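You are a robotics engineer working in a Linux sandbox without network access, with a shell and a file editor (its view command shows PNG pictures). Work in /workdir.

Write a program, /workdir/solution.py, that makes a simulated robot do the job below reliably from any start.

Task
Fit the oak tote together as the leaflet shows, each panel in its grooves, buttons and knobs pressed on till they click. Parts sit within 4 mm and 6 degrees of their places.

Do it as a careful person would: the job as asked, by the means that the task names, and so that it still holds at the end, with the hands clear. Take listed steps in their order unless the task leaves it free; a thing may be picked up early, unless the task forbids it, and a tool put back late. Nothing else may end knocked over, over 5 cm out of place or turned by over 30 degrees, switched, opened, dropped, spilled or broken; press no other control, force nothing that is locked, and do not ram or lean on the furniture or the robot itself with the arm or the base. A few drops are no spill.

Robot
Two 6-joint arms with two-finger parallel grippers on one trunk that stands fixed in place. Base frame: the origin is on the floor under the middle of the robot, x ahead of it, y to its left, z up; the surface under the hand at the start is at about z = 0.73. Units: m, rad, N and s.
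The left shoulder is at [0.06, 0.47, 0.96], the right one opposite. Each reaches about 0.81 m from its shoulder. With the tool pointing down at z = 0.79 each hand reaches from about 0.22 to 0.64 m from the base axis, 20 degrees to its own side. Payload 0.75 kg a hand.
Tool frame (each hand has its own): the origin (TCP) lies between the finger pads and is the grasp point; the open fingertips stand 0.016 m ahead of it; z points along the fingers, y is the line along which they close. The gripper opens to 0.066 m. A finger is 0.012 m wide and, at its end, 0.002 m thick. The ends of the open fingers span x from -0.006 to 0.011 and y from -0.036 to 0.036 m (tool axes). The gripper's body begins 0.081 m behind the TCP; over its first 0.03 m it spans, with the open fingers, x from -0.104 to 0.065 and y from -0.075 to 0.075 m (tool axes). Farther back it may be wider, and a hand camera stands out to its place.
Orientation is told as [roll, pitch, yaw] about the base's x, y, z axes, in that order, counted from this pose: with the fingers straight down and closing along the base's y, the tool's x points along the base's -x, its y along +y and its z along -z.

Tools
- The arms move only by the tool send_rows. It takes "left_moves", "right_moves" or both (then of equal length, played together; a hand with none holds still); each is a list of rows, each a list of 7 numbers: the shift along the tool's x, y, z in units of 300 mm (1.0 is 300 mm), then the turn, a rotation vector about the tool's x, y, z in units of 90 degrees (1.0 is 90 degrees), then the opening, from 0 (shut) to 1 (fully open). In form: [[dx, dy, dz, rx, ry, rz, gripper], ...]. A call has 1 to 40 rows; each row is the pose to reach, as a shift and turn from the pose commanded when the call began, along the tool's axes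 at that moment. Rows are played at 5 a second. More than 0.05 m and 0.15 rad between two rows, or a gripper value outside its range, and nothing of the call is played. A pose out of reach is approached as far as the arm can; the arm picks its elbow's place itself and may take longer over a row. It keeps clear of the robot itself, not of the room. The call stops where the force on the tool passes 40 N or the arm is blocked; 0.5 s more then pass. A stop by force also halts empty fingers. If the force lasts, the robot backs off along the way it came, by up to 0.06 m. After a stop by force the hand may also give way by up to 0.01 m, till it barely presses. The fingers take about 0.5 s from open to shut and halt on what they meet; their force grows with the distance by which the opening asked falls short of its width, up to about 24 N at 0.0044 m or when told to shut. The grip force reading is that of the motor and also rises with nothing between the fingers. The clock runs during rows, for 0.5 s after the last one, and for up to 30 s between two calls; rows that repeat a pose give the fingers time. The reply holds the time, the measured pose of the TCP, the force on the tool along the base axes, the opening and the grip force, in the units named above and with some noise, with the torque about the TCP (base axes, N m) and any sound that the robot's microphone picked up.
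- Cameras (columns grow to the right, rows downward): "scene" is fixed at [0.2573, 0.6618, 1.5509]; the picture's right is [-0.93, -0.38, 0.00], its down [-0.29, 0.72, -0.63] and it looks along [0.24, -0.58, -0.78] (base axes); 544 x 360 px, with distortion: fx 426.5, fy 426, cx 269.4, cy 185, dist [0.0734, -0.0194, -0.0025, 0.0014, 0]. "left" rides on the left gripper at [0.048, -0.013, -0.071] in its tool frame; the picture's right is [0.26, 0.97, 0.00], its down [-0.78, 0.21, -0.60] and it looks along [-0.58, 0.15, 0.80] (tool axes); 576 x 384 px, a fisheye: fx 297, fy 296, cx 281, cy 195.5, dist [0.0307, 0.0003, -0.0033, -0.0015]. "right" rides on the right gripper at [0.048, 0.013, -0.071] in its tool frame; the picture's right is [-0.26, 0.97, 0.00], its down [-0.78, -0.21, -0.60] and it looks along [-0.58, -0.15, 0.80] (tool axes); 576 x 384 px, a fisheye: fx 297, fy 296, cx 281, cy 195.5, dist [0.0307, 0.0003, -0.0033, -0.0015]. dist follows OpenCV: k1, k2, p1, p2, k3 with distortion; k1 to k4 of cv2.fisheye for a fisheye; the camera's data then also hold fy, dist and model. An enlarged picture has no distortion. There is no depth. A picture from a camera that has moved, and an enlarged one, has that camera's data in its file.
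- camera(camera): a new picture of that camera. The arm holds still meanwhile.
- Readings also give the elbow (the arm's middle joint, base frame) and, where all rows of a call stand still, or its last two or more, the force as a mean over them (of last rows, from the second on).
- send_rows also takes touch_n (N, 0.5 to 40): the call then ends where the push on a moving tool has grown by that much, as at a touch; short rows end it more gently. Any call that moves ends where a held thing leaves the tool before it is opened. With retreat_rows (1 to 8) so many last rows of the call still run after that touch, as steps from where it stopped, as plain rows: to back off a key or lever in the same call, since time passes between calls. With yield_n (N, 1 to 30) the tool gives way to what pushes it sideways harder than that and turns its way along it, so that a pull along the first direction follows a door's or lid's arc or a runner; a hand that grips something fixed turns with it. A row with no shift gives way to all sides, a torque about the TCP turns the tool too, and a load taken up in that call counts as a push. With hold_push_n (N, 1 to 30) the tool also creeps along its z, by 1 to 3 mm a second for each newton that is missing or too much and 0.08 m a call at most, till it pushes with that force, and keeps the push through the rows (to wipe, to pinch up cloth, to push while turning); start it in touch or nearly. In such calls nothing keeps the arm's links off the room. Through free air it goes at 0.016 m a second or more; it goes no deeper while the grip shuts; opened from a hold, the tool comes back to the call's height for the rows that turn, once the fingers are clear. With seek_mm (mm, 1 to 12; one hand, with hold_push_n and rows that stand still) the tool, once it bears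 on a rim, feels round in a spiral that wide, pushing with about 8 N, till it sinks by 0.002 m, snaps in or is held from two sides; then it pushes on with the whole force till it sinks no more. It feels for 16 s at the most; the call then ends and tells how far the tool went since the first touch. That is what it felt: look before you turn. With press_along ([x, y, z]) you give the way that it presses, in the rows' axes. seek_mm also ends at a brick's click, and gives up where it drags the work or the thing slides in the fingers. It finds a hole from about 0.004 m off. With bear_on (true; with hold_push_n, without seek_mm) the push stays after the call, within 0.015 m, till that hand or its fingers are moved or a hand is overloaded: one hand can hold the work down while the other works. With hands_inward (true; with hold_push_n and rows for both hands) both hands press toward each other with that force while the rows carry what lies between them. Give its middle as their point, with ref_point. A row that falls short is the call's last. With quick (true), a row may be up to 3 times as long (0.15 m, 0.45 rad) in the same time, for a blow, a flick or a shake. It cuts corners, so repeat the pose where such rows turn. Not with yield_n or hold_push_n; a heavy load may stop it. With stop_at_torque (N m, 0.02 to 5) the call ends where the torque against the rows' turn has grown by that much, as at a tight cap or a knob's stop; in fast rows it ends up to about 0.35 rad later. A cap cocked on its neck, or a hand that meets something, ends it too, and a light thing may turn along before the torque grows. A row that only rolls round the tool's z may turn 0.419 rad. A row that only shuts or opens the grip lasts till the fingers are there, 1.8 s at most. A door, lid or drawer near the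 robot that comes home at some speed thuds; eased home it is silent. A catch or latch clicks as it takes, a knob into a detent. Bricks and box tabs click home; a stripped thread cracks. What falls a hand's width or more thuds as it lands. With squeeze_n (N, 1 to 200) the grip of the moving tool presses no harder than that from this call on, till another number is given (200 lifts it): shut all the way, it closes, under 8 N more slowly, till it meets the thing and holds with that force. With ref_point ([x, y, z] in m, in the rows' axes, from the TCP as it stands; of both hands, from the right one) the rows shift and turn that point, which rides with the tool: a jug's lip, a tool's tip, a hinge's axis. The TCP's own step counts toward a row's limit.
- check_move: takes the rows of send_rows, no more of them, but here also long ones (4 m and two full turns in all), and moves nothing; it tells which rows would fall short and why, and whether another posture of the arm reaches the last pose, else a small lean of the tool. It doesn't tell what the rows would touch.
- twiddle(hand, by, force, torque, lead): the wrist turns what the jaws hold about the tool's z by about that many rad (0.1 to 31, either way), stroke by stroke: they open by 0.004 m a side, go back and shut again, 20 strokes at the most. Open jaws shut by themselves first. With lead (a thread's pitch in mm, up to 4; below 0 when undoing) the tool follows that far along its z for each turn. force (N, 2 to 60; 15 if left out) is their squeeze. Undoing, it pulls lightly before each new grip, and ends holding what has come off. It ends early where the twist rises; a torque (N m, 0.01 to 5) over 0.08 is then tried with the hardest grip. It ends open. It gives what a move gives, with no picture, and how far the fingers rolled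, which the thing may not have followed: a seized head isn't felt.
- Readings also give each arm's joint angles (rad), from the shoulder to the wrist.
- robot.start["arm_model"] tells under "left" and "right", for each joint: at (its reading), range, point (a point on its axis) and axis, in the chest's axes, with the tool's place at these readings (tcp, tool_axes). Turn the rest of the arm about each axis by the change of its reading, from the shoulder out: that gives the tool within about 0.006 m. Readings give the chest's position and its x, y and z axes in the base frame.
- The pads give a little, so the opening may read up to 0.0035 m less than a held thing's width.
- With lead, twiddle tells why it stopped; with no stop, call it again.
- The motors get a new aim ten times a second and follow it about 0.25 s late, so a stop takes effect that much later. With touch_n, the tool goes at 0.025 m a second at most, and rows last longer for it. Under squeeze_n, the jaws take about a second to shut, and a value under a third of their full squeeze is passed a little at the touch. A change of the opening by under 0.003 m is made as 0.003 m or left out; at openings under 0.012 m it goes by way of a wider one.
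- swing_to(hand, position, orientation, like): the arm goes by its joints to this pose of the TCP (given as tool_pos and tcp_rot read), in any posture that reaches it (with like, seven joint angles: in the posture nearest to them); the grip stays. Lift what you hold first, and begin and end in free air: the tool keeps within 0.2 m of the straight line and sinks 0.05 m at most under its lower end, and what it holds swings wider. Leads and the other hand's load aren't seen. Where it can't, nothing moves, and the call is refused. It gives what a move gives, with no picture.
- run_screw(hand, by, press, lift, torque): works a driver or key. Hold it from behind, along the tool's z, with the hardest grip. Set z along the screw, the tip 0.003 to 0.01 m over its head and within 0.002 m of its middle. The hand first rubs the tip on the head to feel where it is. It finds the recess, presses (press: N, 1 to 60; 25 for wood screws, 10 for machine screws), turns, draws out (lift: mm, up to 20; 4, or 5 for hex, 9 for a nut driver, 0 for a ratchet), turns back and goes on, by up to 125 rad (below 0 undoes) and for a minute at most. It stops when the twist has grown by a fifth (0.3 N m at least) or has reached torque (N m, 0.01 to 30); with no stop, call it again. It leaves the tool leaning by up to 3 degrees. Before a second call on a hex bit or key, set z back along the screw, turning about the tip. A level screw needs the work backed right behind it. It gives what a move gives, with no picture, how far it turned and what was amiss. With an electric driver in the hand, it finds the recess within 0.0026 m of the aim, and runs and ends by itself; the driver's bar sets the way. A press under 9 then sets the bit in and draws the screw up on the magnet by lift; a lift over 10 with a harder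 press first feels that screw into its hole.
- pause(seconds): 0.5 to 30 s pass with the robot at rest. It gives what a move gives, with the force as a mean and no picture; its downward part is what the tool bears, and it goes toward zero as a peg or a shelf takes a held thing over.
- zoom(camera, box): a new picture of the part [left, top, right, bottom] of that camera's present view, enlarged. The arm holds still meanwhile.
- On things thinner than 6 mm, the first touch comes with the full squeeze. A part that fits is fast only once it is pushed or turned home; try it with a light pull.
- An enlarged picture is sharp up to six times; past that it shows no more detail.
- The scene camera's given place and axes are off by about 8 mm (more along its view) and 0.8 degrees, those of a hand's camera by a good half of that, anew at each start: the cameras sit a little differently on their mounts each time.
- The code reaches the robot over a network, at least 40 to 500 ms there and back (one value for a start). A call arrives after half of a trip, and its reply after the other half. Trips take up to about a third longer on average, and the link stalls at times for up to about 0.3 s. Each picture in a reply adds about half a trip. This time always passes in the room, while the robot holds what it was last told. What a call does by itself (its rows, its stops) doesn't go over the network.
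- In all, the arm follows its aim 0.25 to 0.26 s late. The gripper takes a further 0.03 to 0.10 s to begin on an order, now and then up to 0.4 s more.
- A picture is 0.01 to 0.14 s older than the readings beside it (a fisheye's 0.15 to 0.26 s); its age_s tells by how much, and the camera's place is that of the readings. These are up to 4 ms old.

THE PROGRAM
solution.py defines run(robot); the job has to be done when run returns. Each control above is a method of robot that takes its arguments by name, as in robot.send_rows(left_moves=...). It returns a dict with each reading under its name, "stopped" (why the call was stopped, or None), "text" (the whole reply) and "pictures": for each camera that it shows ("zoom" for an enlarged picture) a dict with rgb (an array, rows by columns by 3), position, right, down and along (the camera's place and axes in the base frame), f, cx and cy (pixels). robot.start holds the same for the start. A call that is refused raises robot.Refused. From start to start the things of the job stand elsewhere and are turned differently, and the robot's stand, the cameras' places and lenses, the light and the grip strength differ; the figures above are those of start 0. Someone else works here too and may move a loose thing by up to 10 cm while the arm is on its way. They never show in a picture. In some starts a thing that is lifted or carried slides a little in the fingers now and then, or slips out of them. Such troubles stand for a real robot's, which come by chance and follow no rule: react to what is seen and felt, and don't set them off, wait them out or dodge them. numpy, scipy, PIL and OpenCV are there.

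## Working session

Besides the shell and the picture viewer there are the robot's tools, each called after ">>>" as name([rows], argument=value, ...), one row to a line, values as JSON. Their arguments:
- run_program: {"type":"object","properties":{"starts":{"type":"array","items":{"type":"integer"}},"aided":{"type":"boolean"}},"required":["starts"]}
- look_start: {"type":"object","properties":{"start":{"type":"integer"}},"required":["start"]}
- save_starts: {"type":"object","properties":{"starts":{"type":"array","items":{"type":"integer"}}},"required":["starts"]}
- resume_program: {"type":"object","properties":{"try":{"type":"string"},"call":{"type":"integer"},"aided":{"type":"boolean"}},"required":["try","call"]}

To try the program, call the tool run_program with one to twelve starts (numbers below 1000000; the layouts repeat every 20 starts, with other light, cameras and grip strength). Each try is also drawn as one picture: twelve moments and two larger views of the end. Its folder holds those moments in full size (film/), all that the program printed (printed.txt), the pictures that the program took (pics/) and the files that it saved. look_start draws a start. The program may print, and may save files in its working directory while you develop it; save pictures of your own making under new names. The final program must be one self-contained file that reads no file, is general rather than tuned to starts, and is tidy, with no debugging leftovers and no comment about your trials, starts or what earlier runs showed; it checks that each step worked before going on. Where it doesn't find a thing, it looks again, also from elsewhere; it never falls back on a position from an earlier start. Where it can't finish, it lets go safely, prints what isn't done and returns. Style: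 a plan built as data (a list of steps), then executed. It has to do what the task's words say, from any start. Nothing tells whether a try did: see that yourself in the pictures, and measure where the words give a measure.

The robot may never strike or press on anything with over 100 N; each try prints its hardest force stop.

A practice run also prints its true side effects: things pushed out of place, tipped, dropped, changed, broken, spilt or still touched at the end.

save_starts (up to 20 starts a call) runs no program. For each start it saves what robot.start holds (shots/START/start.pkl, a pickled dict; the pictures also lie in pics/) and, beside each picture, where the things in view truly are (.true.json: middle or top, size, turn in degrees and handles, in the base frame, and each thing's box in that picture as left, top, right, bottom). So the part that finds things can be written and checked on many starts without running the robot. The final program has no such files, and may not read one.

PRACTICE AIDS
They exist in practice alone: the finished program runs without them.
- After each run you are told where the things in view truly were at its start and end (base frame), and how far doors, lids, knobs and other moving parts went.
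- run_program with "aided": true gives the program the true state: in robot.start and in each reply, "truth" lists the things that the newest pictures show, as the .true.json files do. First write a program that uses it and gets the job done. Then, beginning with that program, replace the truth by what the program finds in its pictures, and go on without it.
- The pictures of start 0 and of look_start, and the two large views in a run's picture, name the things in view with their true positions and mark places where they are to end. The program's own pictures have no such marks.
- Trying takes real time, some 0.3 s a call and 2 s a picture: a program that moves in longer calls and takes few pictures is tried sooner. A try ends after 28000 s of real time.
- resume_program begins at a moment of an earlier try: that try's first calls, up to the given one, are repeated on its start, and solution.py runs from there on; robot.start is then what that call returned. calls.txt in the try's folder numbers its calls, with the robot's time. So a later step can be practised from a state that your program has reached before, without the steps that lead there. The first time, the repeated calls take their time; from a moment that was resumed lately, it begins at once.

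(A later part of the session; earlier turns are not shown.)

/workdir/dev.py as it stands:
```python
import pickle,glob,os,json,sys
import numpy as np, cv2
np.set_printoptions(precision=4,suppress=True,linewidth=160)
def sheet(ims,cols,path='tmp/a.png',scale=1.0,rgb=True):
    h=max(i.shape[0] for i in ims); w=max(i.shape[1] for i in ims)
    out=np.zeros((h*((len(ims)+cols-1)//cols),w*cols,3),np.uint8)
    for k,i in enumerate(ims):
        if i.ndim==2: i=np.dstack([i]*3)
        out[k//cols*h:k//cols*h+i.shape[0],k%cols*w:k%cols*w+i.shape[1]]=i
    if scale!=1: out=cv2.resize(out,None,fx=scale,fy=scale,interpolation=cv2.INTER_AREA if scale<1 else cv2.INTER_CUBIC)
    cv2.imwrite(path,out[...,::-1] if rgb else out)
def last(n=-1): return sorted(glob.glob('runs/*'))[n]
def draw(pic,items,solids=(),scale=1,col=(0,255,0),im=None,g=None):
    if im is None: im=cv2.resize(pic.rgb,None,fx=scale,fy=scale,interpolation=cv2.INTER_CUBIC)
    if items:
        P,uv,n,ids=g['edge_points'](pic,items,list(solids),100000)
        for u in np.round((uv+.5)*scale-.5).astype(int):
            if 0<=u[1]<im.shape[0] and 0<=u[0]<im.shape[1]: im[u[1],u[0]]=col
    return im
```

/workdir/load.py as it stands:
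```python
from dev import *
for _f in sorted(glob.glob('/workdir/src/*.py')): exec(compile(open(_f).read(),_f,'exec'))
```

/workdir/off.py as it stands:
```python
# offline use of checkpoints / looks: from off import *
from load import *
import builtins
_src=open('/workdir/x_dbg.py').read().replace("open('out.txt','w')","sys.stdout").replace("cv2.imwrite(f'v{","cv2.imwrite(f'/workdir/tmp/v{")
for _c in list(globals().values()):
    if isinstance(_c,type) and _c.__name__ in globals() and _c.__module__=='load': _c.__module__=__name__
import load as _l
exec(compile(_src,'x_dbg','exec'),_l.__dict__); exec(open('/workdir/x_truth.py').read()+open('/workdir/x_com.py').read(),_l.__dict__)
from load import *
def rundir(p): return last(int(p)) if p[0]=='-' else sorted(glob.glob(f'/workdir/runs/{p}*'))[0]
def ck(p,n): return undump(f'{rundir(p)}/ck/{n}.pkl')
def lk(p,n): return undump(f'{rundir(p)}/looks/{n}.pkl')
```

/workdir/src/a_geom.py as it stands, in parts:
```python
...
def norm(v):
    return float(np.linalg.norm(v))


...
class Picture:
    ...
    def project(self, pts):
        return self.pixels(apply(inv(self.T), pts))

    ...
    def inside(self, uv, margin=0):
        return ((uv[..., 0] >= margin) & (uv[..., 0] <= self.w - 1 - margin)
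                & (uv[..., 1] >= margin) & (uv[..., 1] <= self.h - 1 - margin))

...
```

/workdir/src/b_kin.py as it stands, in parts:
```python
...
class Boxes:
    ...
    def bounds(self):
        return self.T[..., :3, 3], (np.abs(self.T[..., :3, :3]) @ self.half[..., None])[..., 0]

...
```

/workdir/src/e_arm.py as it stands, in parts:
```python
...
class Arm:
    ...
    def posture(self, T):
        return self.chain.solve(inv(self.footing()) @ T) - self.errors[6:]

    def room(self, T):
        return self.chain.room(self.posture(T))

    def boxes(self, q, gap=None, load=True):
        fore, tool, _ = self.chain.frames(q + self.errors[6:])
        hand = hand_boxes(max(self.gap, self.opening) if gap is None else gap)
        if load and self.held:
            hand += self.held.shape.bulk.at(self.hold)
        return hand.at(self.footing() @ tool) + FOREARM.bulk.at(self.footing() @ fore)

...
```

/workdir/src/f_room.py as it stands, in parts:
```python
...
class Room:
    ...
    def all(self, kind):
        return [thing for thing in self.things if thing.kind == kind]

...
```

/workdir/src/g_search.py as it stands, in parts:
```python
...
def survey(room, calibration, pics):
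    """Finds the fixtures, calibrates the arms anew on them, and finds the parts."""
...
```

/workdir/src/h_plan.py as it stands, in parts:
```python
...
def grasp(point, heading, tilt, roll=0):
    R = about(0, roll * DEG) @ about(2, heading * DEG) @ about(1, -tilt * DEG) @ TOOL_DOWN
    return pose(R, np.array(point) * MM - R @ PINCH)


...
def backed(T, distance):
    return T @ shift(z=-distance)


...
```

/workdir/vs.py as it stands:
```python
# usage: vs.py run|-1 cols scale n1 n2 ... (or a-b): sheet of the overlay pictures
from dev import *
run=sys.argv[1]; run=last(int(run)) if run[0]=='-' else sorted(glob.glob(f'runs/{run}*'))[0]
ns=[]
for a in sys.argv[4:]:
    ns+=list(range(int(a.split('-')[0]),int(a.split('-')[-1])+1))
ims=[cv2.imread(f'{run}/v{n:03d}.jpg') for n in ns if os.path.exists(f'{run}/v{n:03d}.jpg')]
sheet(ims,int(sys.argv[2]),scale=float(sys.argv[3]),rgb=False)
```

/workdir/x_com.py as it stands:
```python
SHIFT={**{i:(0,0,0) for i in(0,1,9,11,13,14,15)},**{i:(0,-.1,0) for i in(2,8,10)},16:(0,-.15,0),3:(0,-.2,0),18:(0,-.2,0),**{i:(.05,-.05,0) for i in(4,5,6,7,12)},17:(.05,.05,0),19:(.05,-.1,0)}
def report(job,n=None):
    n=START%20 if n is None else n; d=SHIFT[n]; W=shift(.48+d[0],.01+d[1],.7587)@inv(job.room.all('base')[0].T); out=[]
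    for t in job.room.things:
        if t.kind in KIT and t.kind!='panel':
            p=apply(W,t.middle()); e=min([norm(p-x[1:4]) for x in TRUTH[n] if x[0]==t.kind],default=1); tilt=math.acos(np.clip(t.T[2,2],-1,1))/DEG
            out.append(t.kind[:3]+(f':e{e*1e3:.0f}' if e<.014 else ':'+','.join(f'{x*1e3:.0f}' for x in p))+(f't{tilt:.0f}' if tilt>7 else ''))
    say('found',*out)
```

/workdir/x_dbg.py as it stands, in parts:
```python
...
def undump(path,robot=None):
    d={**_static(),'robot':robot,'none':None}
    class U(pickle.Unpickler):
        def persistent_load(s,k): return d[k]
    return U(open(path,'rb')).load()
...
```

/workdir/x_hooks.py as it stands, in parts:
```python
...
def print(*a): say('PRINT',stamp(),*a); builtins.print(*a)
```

```bash
cd /workdir; grep -v -e 'hold v0' -e CHECKPOINT runs/026_start0/out.txt | cut -c1-200 | tail -n +121 | grep -v -e '^  see' -e '^  shut' -e '^  hold' -e 'plunged' | cut -c1-170 | head -60; sed -n 160,170p runs/026_start0/calls.txt | cut -c1-200
```

```text
  look v[83, 84] miss [  1.8  -0.3 -74.5] [ 0.3  0.4 -5.7] rot [ 0.6 -0.4  0.4] sc [58 62 46 52 54 65 49 76] tote [-0.1  0.1  0.4] F[-13.8, 7.4, 0.0] gap 4.9
  seated 2 [-0.5 -2.8 -0.2] [-2.  -2.2 -0.9] F[8.7, -4.1, 6.0] gap 4.9
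  let go at [537.7  68.  795.9] [-0.1 -0.2] F[8.7, -4.1, 6.0] gap 4.9
[366 t868 cpu82] measure [-0.1 -0.8 -0.  -0.7 -0.3  0.8] 0.48 v[85, 86] 
STEP 7 far right panel
[366 t868 cpu83] pick right panel [ 564. -228.  780.] p[ 0.  0. 25.] az180 t35   room 0.39
[373 t887 cpu84] fit right p[-0. -1. 26.] az90 t35 drop 0 room 0.24
  look v[89, 90] miss [ 3.4 -1.   3. ] [ 3.1 -1.8 71.9] rot [-0.7 -0.3 -0.6] sc [51 52  0 49 64 59 51 73] tote [-0.   2.5 -0.1] F[17.8, 12.1, 2.4] gap 4.9
  edged 16 [-0.7  0.3  2.9] [-1.   1.4 70.7] [0.3 0.7 2.9 0.4 0.7 0.6] F[-4.8, -2.2, -5.1] gap 4.9
  look v[91, 92] miss [-1.1 -0.2 -4. ] [-1.1  0.5 64.6] rot [-1.3 -0.1  0.3] sc [48 54  0 48 68 62 50 65] tote [-0.2  0.3  0.1] F[-12.5, -7.3, -1.2] gap 4.9
  look v[93, 94] miss [ -0.    0.1 -60.7] [-1.1  0.7  7.4] rot [-0.3  0.2  0.4] sc [52 48 30 49 42 59 44 75] tote [-0.2  0.   0.4] F[13.4, 7.8, -3.0] gap 4.9
  edged 9 [  0.6   1.1 -65. ] [-0.4  1.   3.5] [ 1.   0.5  3.4 -0.   0.1  0. ] F[-3.9, -1.9, 2.4] gap 4.9
  look v[95, 96] miss [ -0.4  -0.6 -75.6] [-0.7 -0.4 -6.4] rot [-0.7 -0.4  0.2] sc [50 60 34 48 41 61 45 72] tote [0.4 0.3 0.2] F[-14.0, -9.3, 0.1] gap 4.9
  seated 3 [-0.3  0.8  0.4] [-0.6  1.   0.1] F[-6.4, -4.0, 2.8] gap 4.9
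  let go at [537.2 -44.9 796.3] [ 0.  -0.1] F[-6.4, -4.0, 2.8] gap 4.9
[425 t970 cpu88] measure [-0.8  0.5 -0.2  0.3  0.5  0.4] 0.62 v[97, 98] 
STEP 8 near left panel
[425 t970 cpu91] pick right panel [ 472. -228.  780.] p[40.  0. 25.] az180 t75   room 0.37
[432 t992 cpu93] hand over from right p[ 0.  0. 16.] az0 t25 at [364. 112. 960.]
  let go at [367.4 110.5 965. ] [-22.6  36. ] F[-4.0, -6.5, 0.2] gap 4.9
[443 t1024 cpu95] fit left p[ 0. -1. 18.] az-90 t25 drop 0 room 0.54
  look v[103, 104] miss [-0.9 -0.2 11.8] [-1.2  1.3 79.4] rot [-0.2  0.5  0.9] sc [56 63  0 53 51 61 65 44] tote [ 0.5 -0.9  0.3] F[0.8, -0.8, 3.3] gap 4.9
  edged 2 [-0.1 -0.   3. ] [-0.4  0.2 71.4] [ 0.  -0.1  3.  -0.1 -0.2  0.1] F[-4.0, 2.6, -2.5] gap 4.9
  look v[105, 106] miss [ 0.1 -0.3 -5.5] [-0.2  0.2 64.2] rot [ 0.4 -0.7  0.3] sc [52 58 28 51 51 62 65 50] tote [ 0.  -0.1  0.2] F[-1.5, 0.8, 2.5] gap 4.9
  look v[107, 108] miss [  3.6  -0.5 -57.6] [ 3.2 -2.2 10. ] rot [-0.1  0.5 -1.1] sc [53 57 40 56 50 58 62 49] tote [-0.2 -0.4  0.2] F[-1.1, 0.9, 1.8] gap 4.9
  edged 9 [  0.3  -2.6 -67.6] [-0.2 -0.1  1.5] [ 0.1 -0.2  1.5  0.3  0.9  1.3] F[-6.5, 4.6, -2.0] gap 4.9
  look v[109, 110] miss [ -0.4   0.9 -74.7] [-0.5  0.3 -5.3] rot [ 1.6 -0.6 -0.4] sc [53 58 46 57 50 58 61 55] tote [ 0.1 -0.1  0.4] F[-6.5, 5.3, 0.8] gap 4.9
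  seated 2 [-1.9 -0.2  0.1] [-2.  -1.1  0. ] F[0.7, 1.7, 6.3] gap 4.9
  let go at [421.9  66.6 796.4] [-0.1 -0. ] F[0.7, 1.7, 6.3] gap 4.9
[479 t1089 cpu99] measure [-1.  -0.5 -0.  -0.2 -0.3  1. ] 0.56 v[111, 112] 
STEP 9 near right panel
[479 t1089 cpu101] pick right panel [ 518. -228.  780.] p[ 0.  0. 16.] az180 t25   room 0.51
[486 t1112 cpu103] fit right p[-0. -2. 18.] az89 t25 drop 0 room 0.51
  look v[115, 116] miss [ 1.5 -0.1 11.1] [ 1.6 -1.1 80.6] rot [ 0.1 -0.7 -0.7] sc [56 51  0 46 53 54 64 53] tote [0.4 1.1 0.2] F[2.0, 1.7, 3.8] gap 4.9
  edged 2 [-0.5  0.1  3. ] [-0.3  0.1 70.7] [ 0.1  0.5  3.   0.4  0.2 -0.1] F[4.1, 3.3, 1.6] gap 4.9
  look v[117, 118] miss [ 0.4  0.3 -7.2] [ 0.3  0.2 61.4] rot [-0.8 -0.2 -0.1] sc [58 52 45 45 53 55 63 74] tote [-0.1  0.8  0.3] F[-4.5, -4.4, -0.4] gap 4.9
  look v[119, 120] miss [ -0.2   0.4 -57.9] [-0.6  1.4  9.7] rot [-0.1  0.5  0.6] sc [44 54 30 48 74 55 59 73] tote [-0.3  0.3  0.2] F[0.5, -0.1, 2.7] gap 4.9
  edged 1 [ -0.1   0.7 -66. ] [-0.5  0.4  2.4] [ 0.4  0.5  2.4 -0.  -0.2 -0.2] F[-0.5, -0.1, -0.3] gap 4.9
  look v[121, 122] miss [ -0.2   0.5 -73.8] [-0.5 -0.  -4.4] rot [-0.2 -0.6 -0.4] sc [44 51 41 51 73 57 56 61] tote [-0.2 -0.1  0.3] F[-2.7, -1.5, 2.6] gap 4.9
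  seated 2 [ 0.5 -0.4 -0.6] [ 0.2 -0.4 -0.5] F[0.9, 0.4, 4.1] gap 4.9
  let go at [420.6 -46.6 795.6] [-0.2 -0.1] F[0.9, 0.4, 4.1] gap 4.9
[514 t1166 cpu107] measure [-0.2 -0.1  0.  -0.  -0.6 -0.7] 0.57 v[123, 124] 
STEP 10 left end panel
[514 t1166 cpu109] pick right panel [ 380. -228.  780.] p[40.  0. 25.] az180 t75   room 0.23
[521 t1186 cpu110] hand over from right p[ 0.  0. 16.] az0 t15 at [380. 111. 957.]
  let go at [383.1 108.2 961. ] [-22.2  -6.3] F[-7.1, -9.3, 0.1] gap 4.9
[532 t1218 cpu112] fit left p[ 2. -0. 18.] az2 t16 drop 0 room 0.48
  look v[129, 130] miss [-0.6  2.8  9.7] [-0.7  1.3  8.9] rot [-0.1 -0.4  0.9] sc [57 52 48 44 45 58 54 50] tote [-0.3 -1.   0. ] F[0.4, -0.8, 3.4] gap 4.9
  edged 3 [-0.1 -0.3  2.2] [-0.2 -0.1  1.9] [-0.1 -0.2  2.  -0.1 -0.1 -0.2] F[0.1, 0.4, 0.1] gap 4.9
  look v[131, 132] miss [-2.4  1.3 -6.4] [-0.9  0.4 -5.5] rot [0.6 0.8 0.5] sc [55 54 38 50 45 58 50 58] tote [-0.7 -0.6  0.3] F[-4.7, 4.7, 0.7] gap 4.9
  seated 1 [-0.5 -0.1  1.5] [ 0.9 -0.4  0.8] F[1.3, -1.9, 4.2] gap 4.9
  let go at [477.8 126.7 797.5] [-0.2 -0.2] F[1.3, -1.9, 4.2] gap 4.9
[551 t1258 cpu114] measure [-0.2  0.6  0.   0.4  0.5  0.6] 0.59 v[133, 134] 
STEP 11 right end panel
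[551 t1258 cpu115] pick right panel [ 334. -228.  780.] p[ 0.  0. 16.] az0 t15   room 0.40
[558 t1280 cpu116] fit right p[-0.  0. 16.] az-1 t15 drop 0 room 0.45
  look v[137, 138] miss [ 1.1 -1.3 10.1] [ 1.5 -0.3 10.3] rot [ 0.7  0.1 -0.6] sc [51 40 48 45 49 57 63 51] tote [0.7 1.5 0.6] F[-0.9, -0.6, 2.5] gap 4.9
  edged 3 [0.2 0.5 3.8] [0.6 0.7 3.6] [ 0.4  0.6  3.7  0.1 -0.1 -0.1] F[-2.5, -3.5, 1.2] gap 4.9
  look v[139, 140] miss [ 0.3 -0.5 -2.5] [ 1.2  0.  -8. ] rot [-0.8 -3.3 -0.3] sc [44 44 40 51 47 53 60 40] tote [0.1 0.3 0.4] F[-5.4, -3.6, 7.7] gap 4.9
  seated 3 [-0.8  6.1 11.8] [-0.   4.2 10.2] F[-3.7, -1.0, 19.5] gap 5.2
160 396.9 s send_rows
161 397.3 s zoom
162 405.4 s send_rows
163 405.8 s zoom
164 408.4 s send_rows
165 410.5 s send_rows
166 412.6 s send_rows
167 414.4 s send_rows
168 417.3 s send_rows
169 423.6 s send_rows
170 424.0 s zoom
```

```bash
cd /workdir; python vs.py 026_start0 4 0.7 31 32 33 35 36 38 39 40; ls runs/026_start0 | grep -v '^v' | head -20; ls runs/026_start0/pics | wc -l
```

```text
calls.txt
ck
film
film.png
looks
out.txt
pics
printed.txt
solution.py
944
```

View /workdir/tmp/a.png

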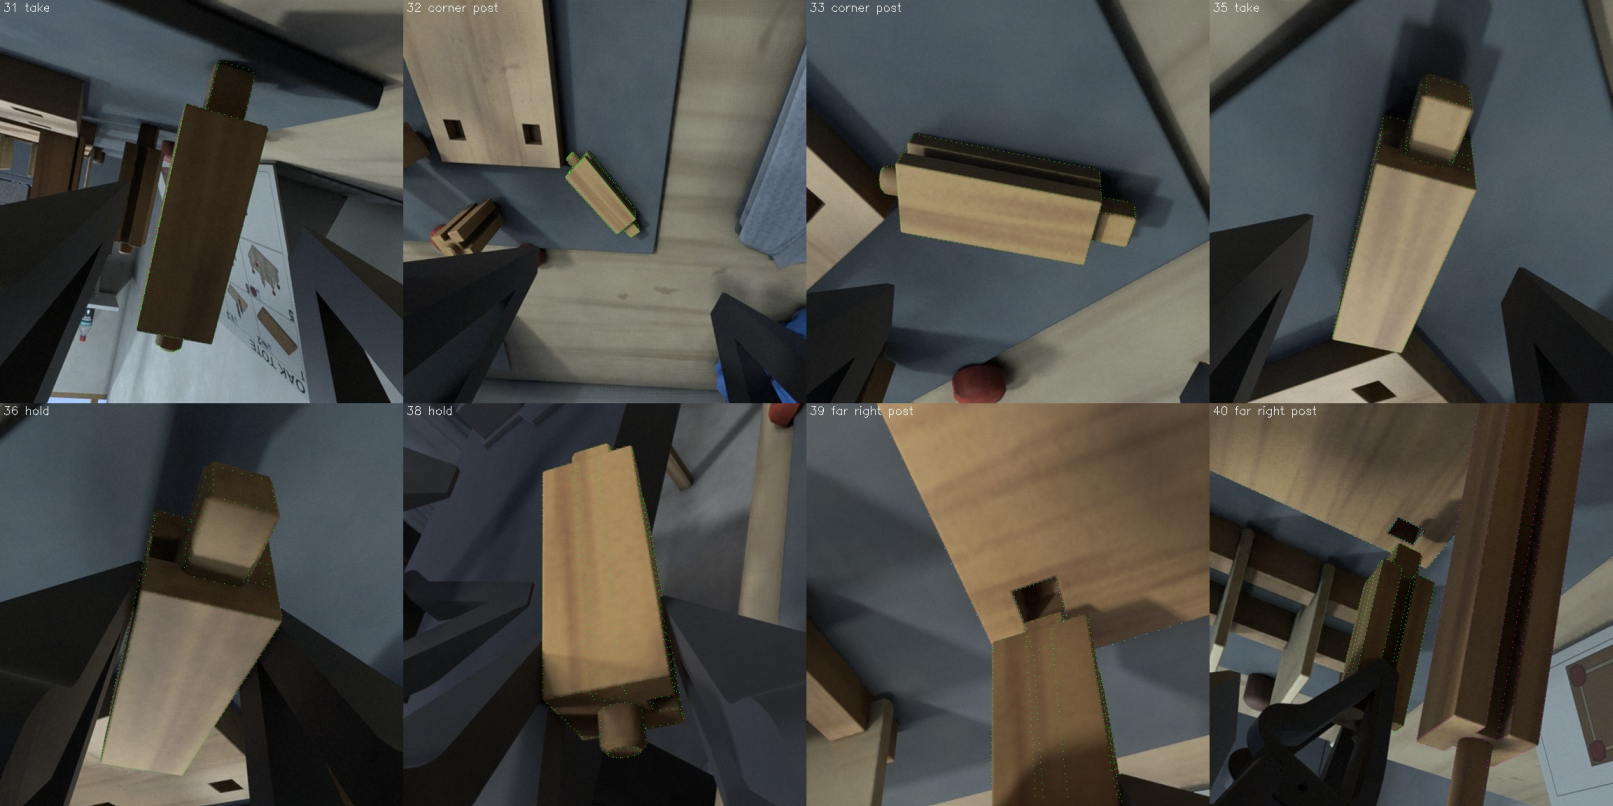

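```bash
cd /workdir; python - <<'E'
from dev import *
ims=[cv2.imread(glob.glob(f'shots/{n}/pics/*scene*.png')[0]) for n in range(20)]
for n,im in enumerate(ims): cv2.putText(im,str(n),(4,20),0,.7,(0,255,255),2)
sheet(ims,4,scale=0.92,rgb=False)
E
```

```text
(no output)
```

View /workdir/tmp/a.png

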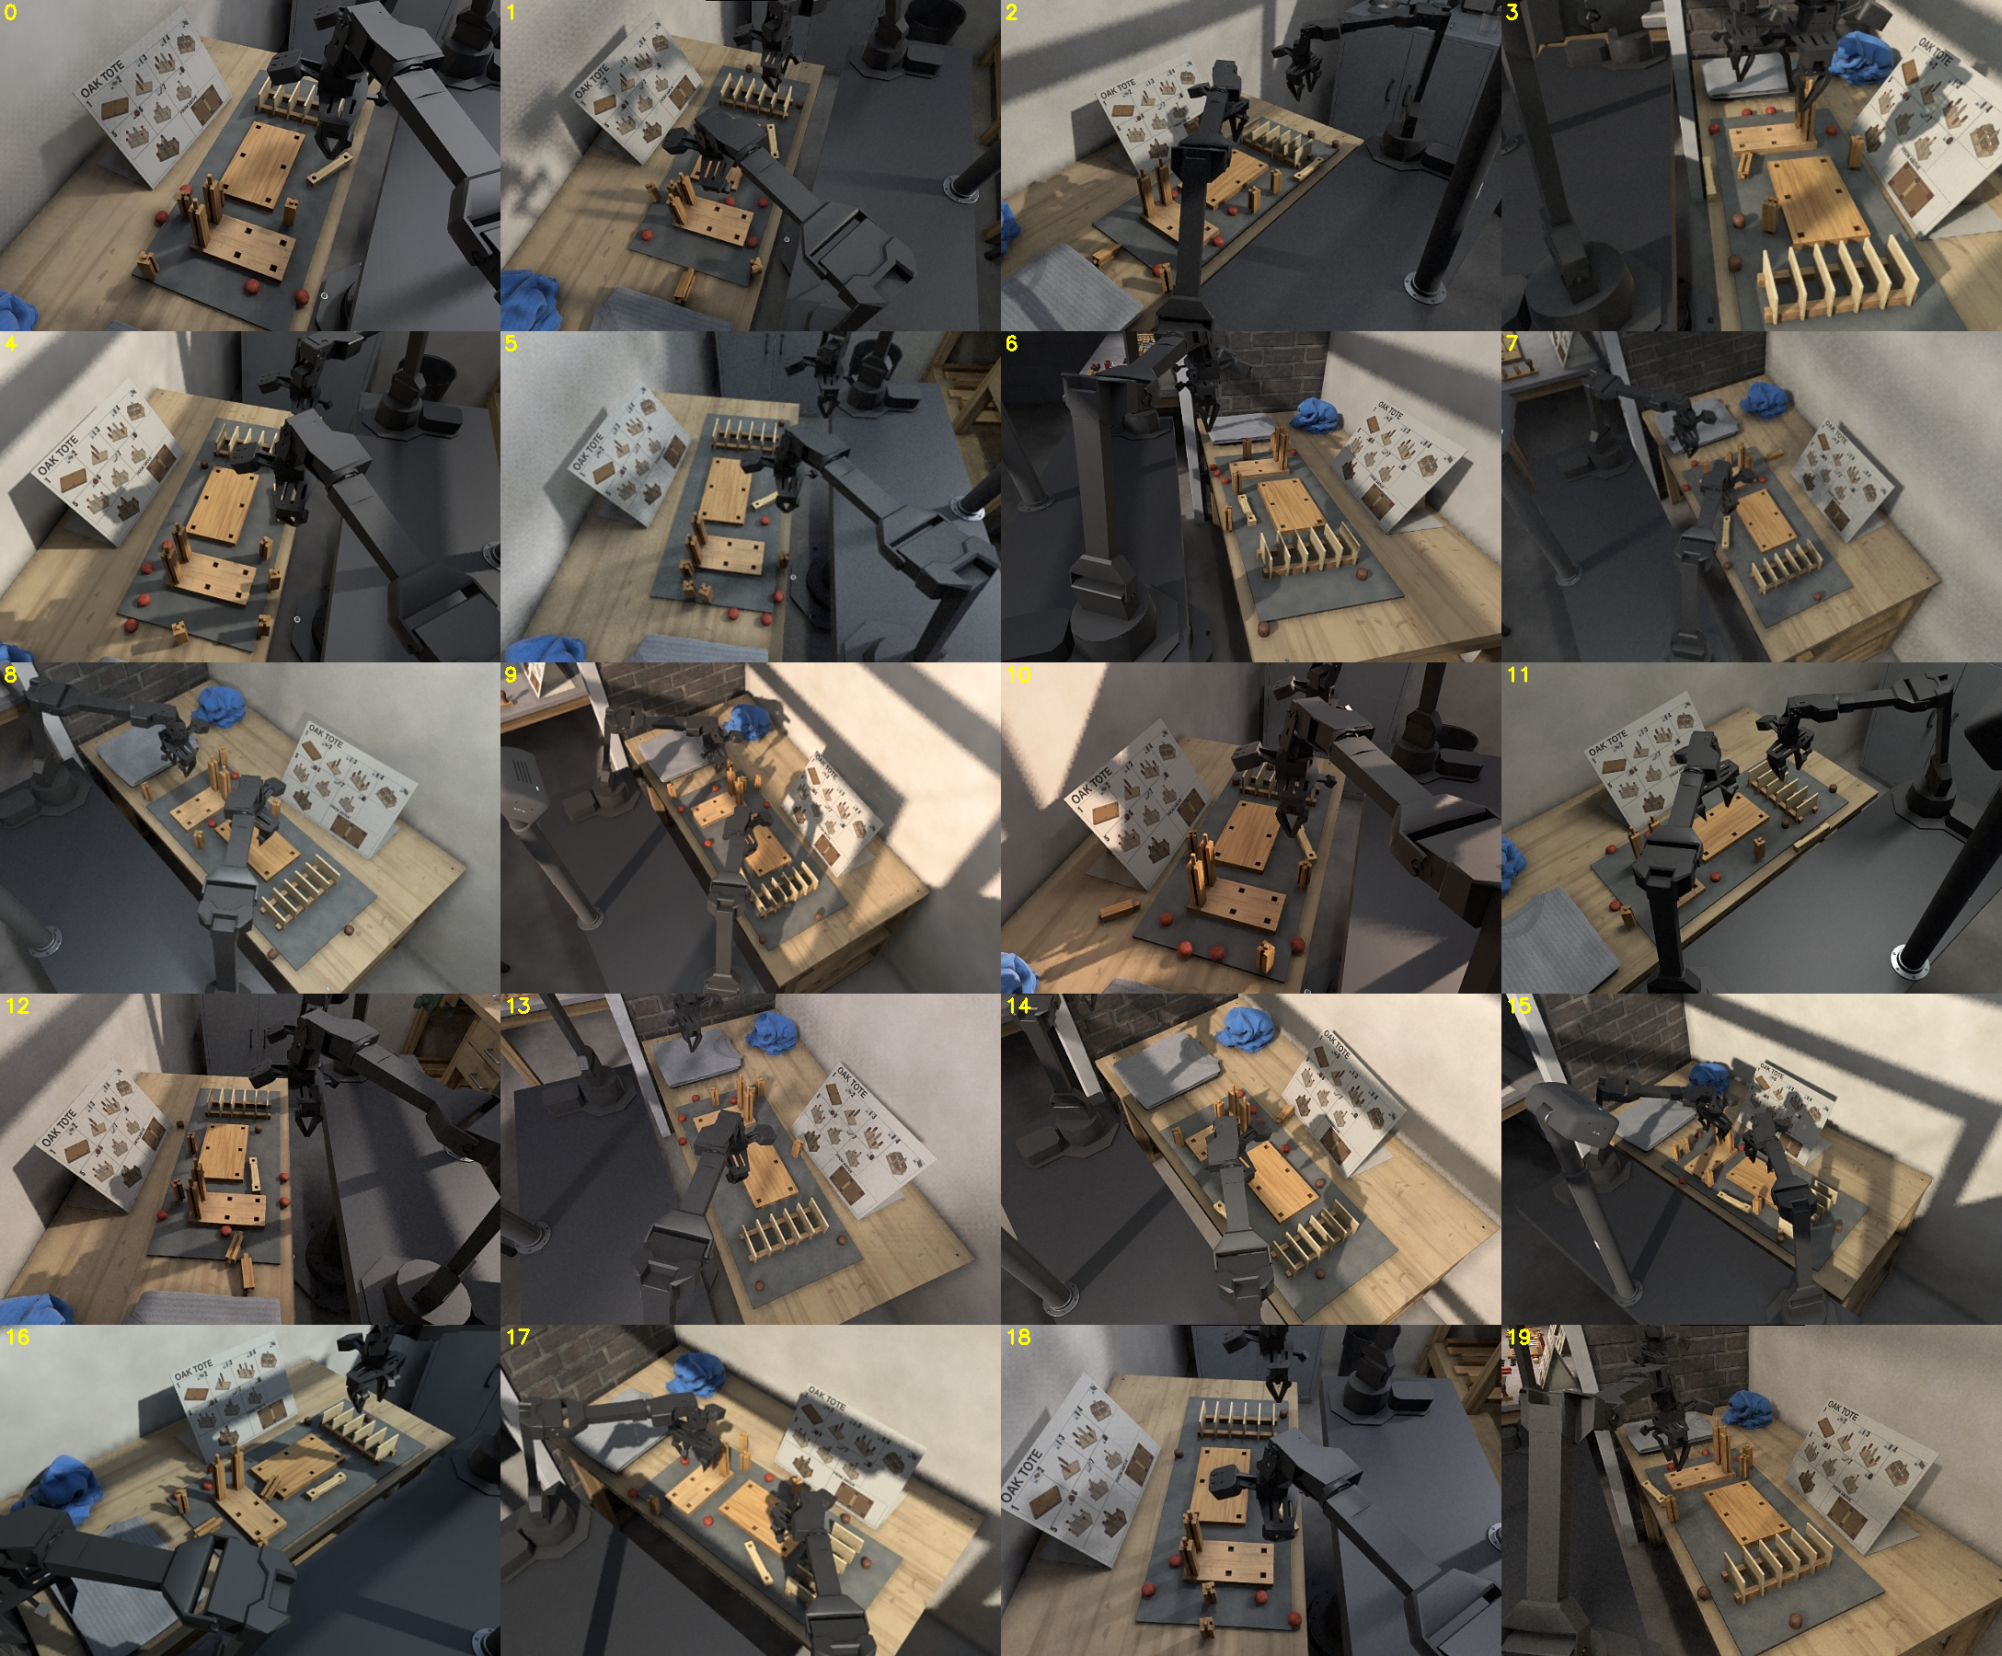

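```bash
cd /workdir; ls runs/026_start0/pics | sed -n '150,175p' | tr '\n' ' '; ls runs/026_start0/film; python - <<'E'
from off import *
np.set_printoptions(precision=1,suppress=True)
job=ck('026_start0',161); room=job.room; arm=room.arms[0]
t=min(room.all('corner post'),key=lambda t:norm(t.T[:2,3]-(.59,.397)))
G=grasp((0,0,14),90,65); T=t.T@G
for d in (0,.023,.045):
    b=arm.boxes(arm.posture(backed(T,d)),.045); c,e=b.bounds()
    print(d,arm.posture(backed(T,d)))
    for k in range(10,16): print('  ',k,(c[k]-e[k])*1e3,(c[k]+e[k])*1e3)
E
```

```text
1076_zoom.png 1078_zoom.json 1078_zoom.png 1080_zoom.json 1080_zoom.png 1082_zoom.json 1082_zoom.png 1084_zoom.json 1084_zoom.png 1086_zoom.json 1086_zoom.png 1088_zoom.json 1088_zoom.png 1090_zoom.json 1090_zoom.png 1092_zoom.json 1092_zoom.png 1095_zoom.json 1095_zoom.png 1097_zoom.json 1097_zoom.png 1099_zoom.json 1099_zoom.png 1101_zoom.json 1101_zoom.png 1103_zoom.json 00_0s.png
01_59s.png
02_145s.png
03_274s.png
04_434s.png
05_672s.png
06_1037s.png
07_1294s.png
08_1596s.png
09_1964s.png
10_2551s.png
11_3126s.png
0 [-0.2  1.   1.3  1.2  1.3 -2.3]
   10 [493.  441.  780.7] [654.  520.3 842.3]
   11 [539.7 470.4 743. ] [601.8 517.2 782.2]
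   12 [540.2 476.8 759.8] [597.8 529.4 805.2]
   13 [540.6 426.1 828.6] [610.  519.2 929.1]
   14 [504.3 466.5 781.7] [616.  631.5 909.4]
   15 [307.4 492.8 834.4] [ 584.8  619.2 1088.6]
0.023 [-0.3  1.   1.3  1.2  1.3 -2.3]
   10 [489.  461.5 790.4] [650.  540.7 852. ]
   11 [535.7 490.9 752.7] [597.8 537.6 791.9]
   12 [536.2 497.3 769.5] [593.8 549.9 814.9]
   13 [536.6 446.6 838.3] [606.  539.7 938.8]
   14 [500.3 487.  791.5] [612.  651.9 919.1]
   15 [301.7 503.2 843.7] [ 581.6  640.2 1095.1]
0.045 [-0.3  1.   1.3  1.2  1.4 -2.3]
   10 [485.2 481.1 799.7] [646.2 560.3 861.3]
   11 [531.9 510.4 762. ] [594.  557.2 801.2]
   12 [532.4 516.8 778.8] [590.  569.5 824.2]
   13 [532.8 466.1 847.6] [602.2 559.3 948.1]
   14 [496.5 506.5 800.7] [608.2 671.5 928.4]
   15 [296.2 512.9 852.6] [ 578.3  660.1 1100.6]
```

```bash
cd /workdir; python - <<'E'
from off import *
job,base,pics=undump('runs/024_start1/survey.pkl')
xy=np.stack(np.meshgrid(np.arange(.15,1.0,.002),np.arange(.3,.9,.002),indexing='ij'),-1)[::-1,::-1]
ims=[]
for k,pic in enumerate(pics):
    P=np.insert(xy,2,.73,-1); uv=pic.project(P).astype(np.float32)
    ok=pic.inside(uv)&((P-pic.T[:3,3])@pic.T[:3,2]>0)
    if ok[200:330,100:190].mean()>.6:
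        im=cv2.remap(pic.rgb,uv[...,0],uv[...,1],1)*ok[...,None].astype(np.uint8)
        for y in np.arange(.4,.9,.1): im[::4,int((.9-y)/.002)]=(255,255,0)
        for x in np.arange(.2,1,.1): im[int((1-x)/.002),::4]=(255,255,0)
        cv2.putText(im,str(np.round(pic.T[:3,3]*1e3).astype(int)),(4,16),0,.5,(255,255,255),1); ims.append(im)
from dev import sheet
sheet(ims[:5],5,scale=1)
E
grep -v -e 'hold v0' -e CHECKPOINT runs/026_start19/out.txt | grep -n -e STEP -e PRINT -e '!!' | cut -c1-200
```

```text
2:STEP 0 far tall post
20:STEP 1 near tall post
33:STEP 2 far left post
47:STEP 3 far right post
66:STEP 4 near left post
80:STEP 5 near right post
110:STEP 6 far left panel
112:   !! call 327 stopped in row 8 (right hand): the held thing left the tool; the commanded pose is now the measured one ['stopped in row 8 (right hand): the held thing left the tool; the commanded 
113:PRINT [327 t646 cpu47] far left panel: the right hand was stopped: stopped in row 8 (right hand): the held thing left the tool; the commanded pose is now the measured one
114:   !! call 328 None ['heard: thud']
138:STEP 7 far right panel
155:STEP 8 near left panel
177:STEP 9 near right panel
194:STEP 10 left end panel
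207:STEP 11 right end panel
220:STEP 12 far left button
231:   !! call 631 None ['heard: snap']
235:STEP 13 far right button
254:   !! call 690 None ['heard: snap']
258:STEP 14 near left button
273:   !! call 737 None ['heard: snap']
277:STEP 15 near right button
299:PRINT [801 t1519 cpu131] near right button: the button is not in its place
313:PRINT [850 t1611 cpu139] near right button: the button is not in its place
327:PRINT [892 t1699 cpu150] near right button: the button is not in its place
341:PRINT [933 t1790 cpu163] near right button: the button is not in its place
355:PRINT [975 t1875 cpu175] near right button: the button is not in its place
365:PRINT [1011 t1972 cpu194] near right button: the button is not where it was seen
386:    say('STEP',PLAN.index(step),step.name); return old(s,step)
```

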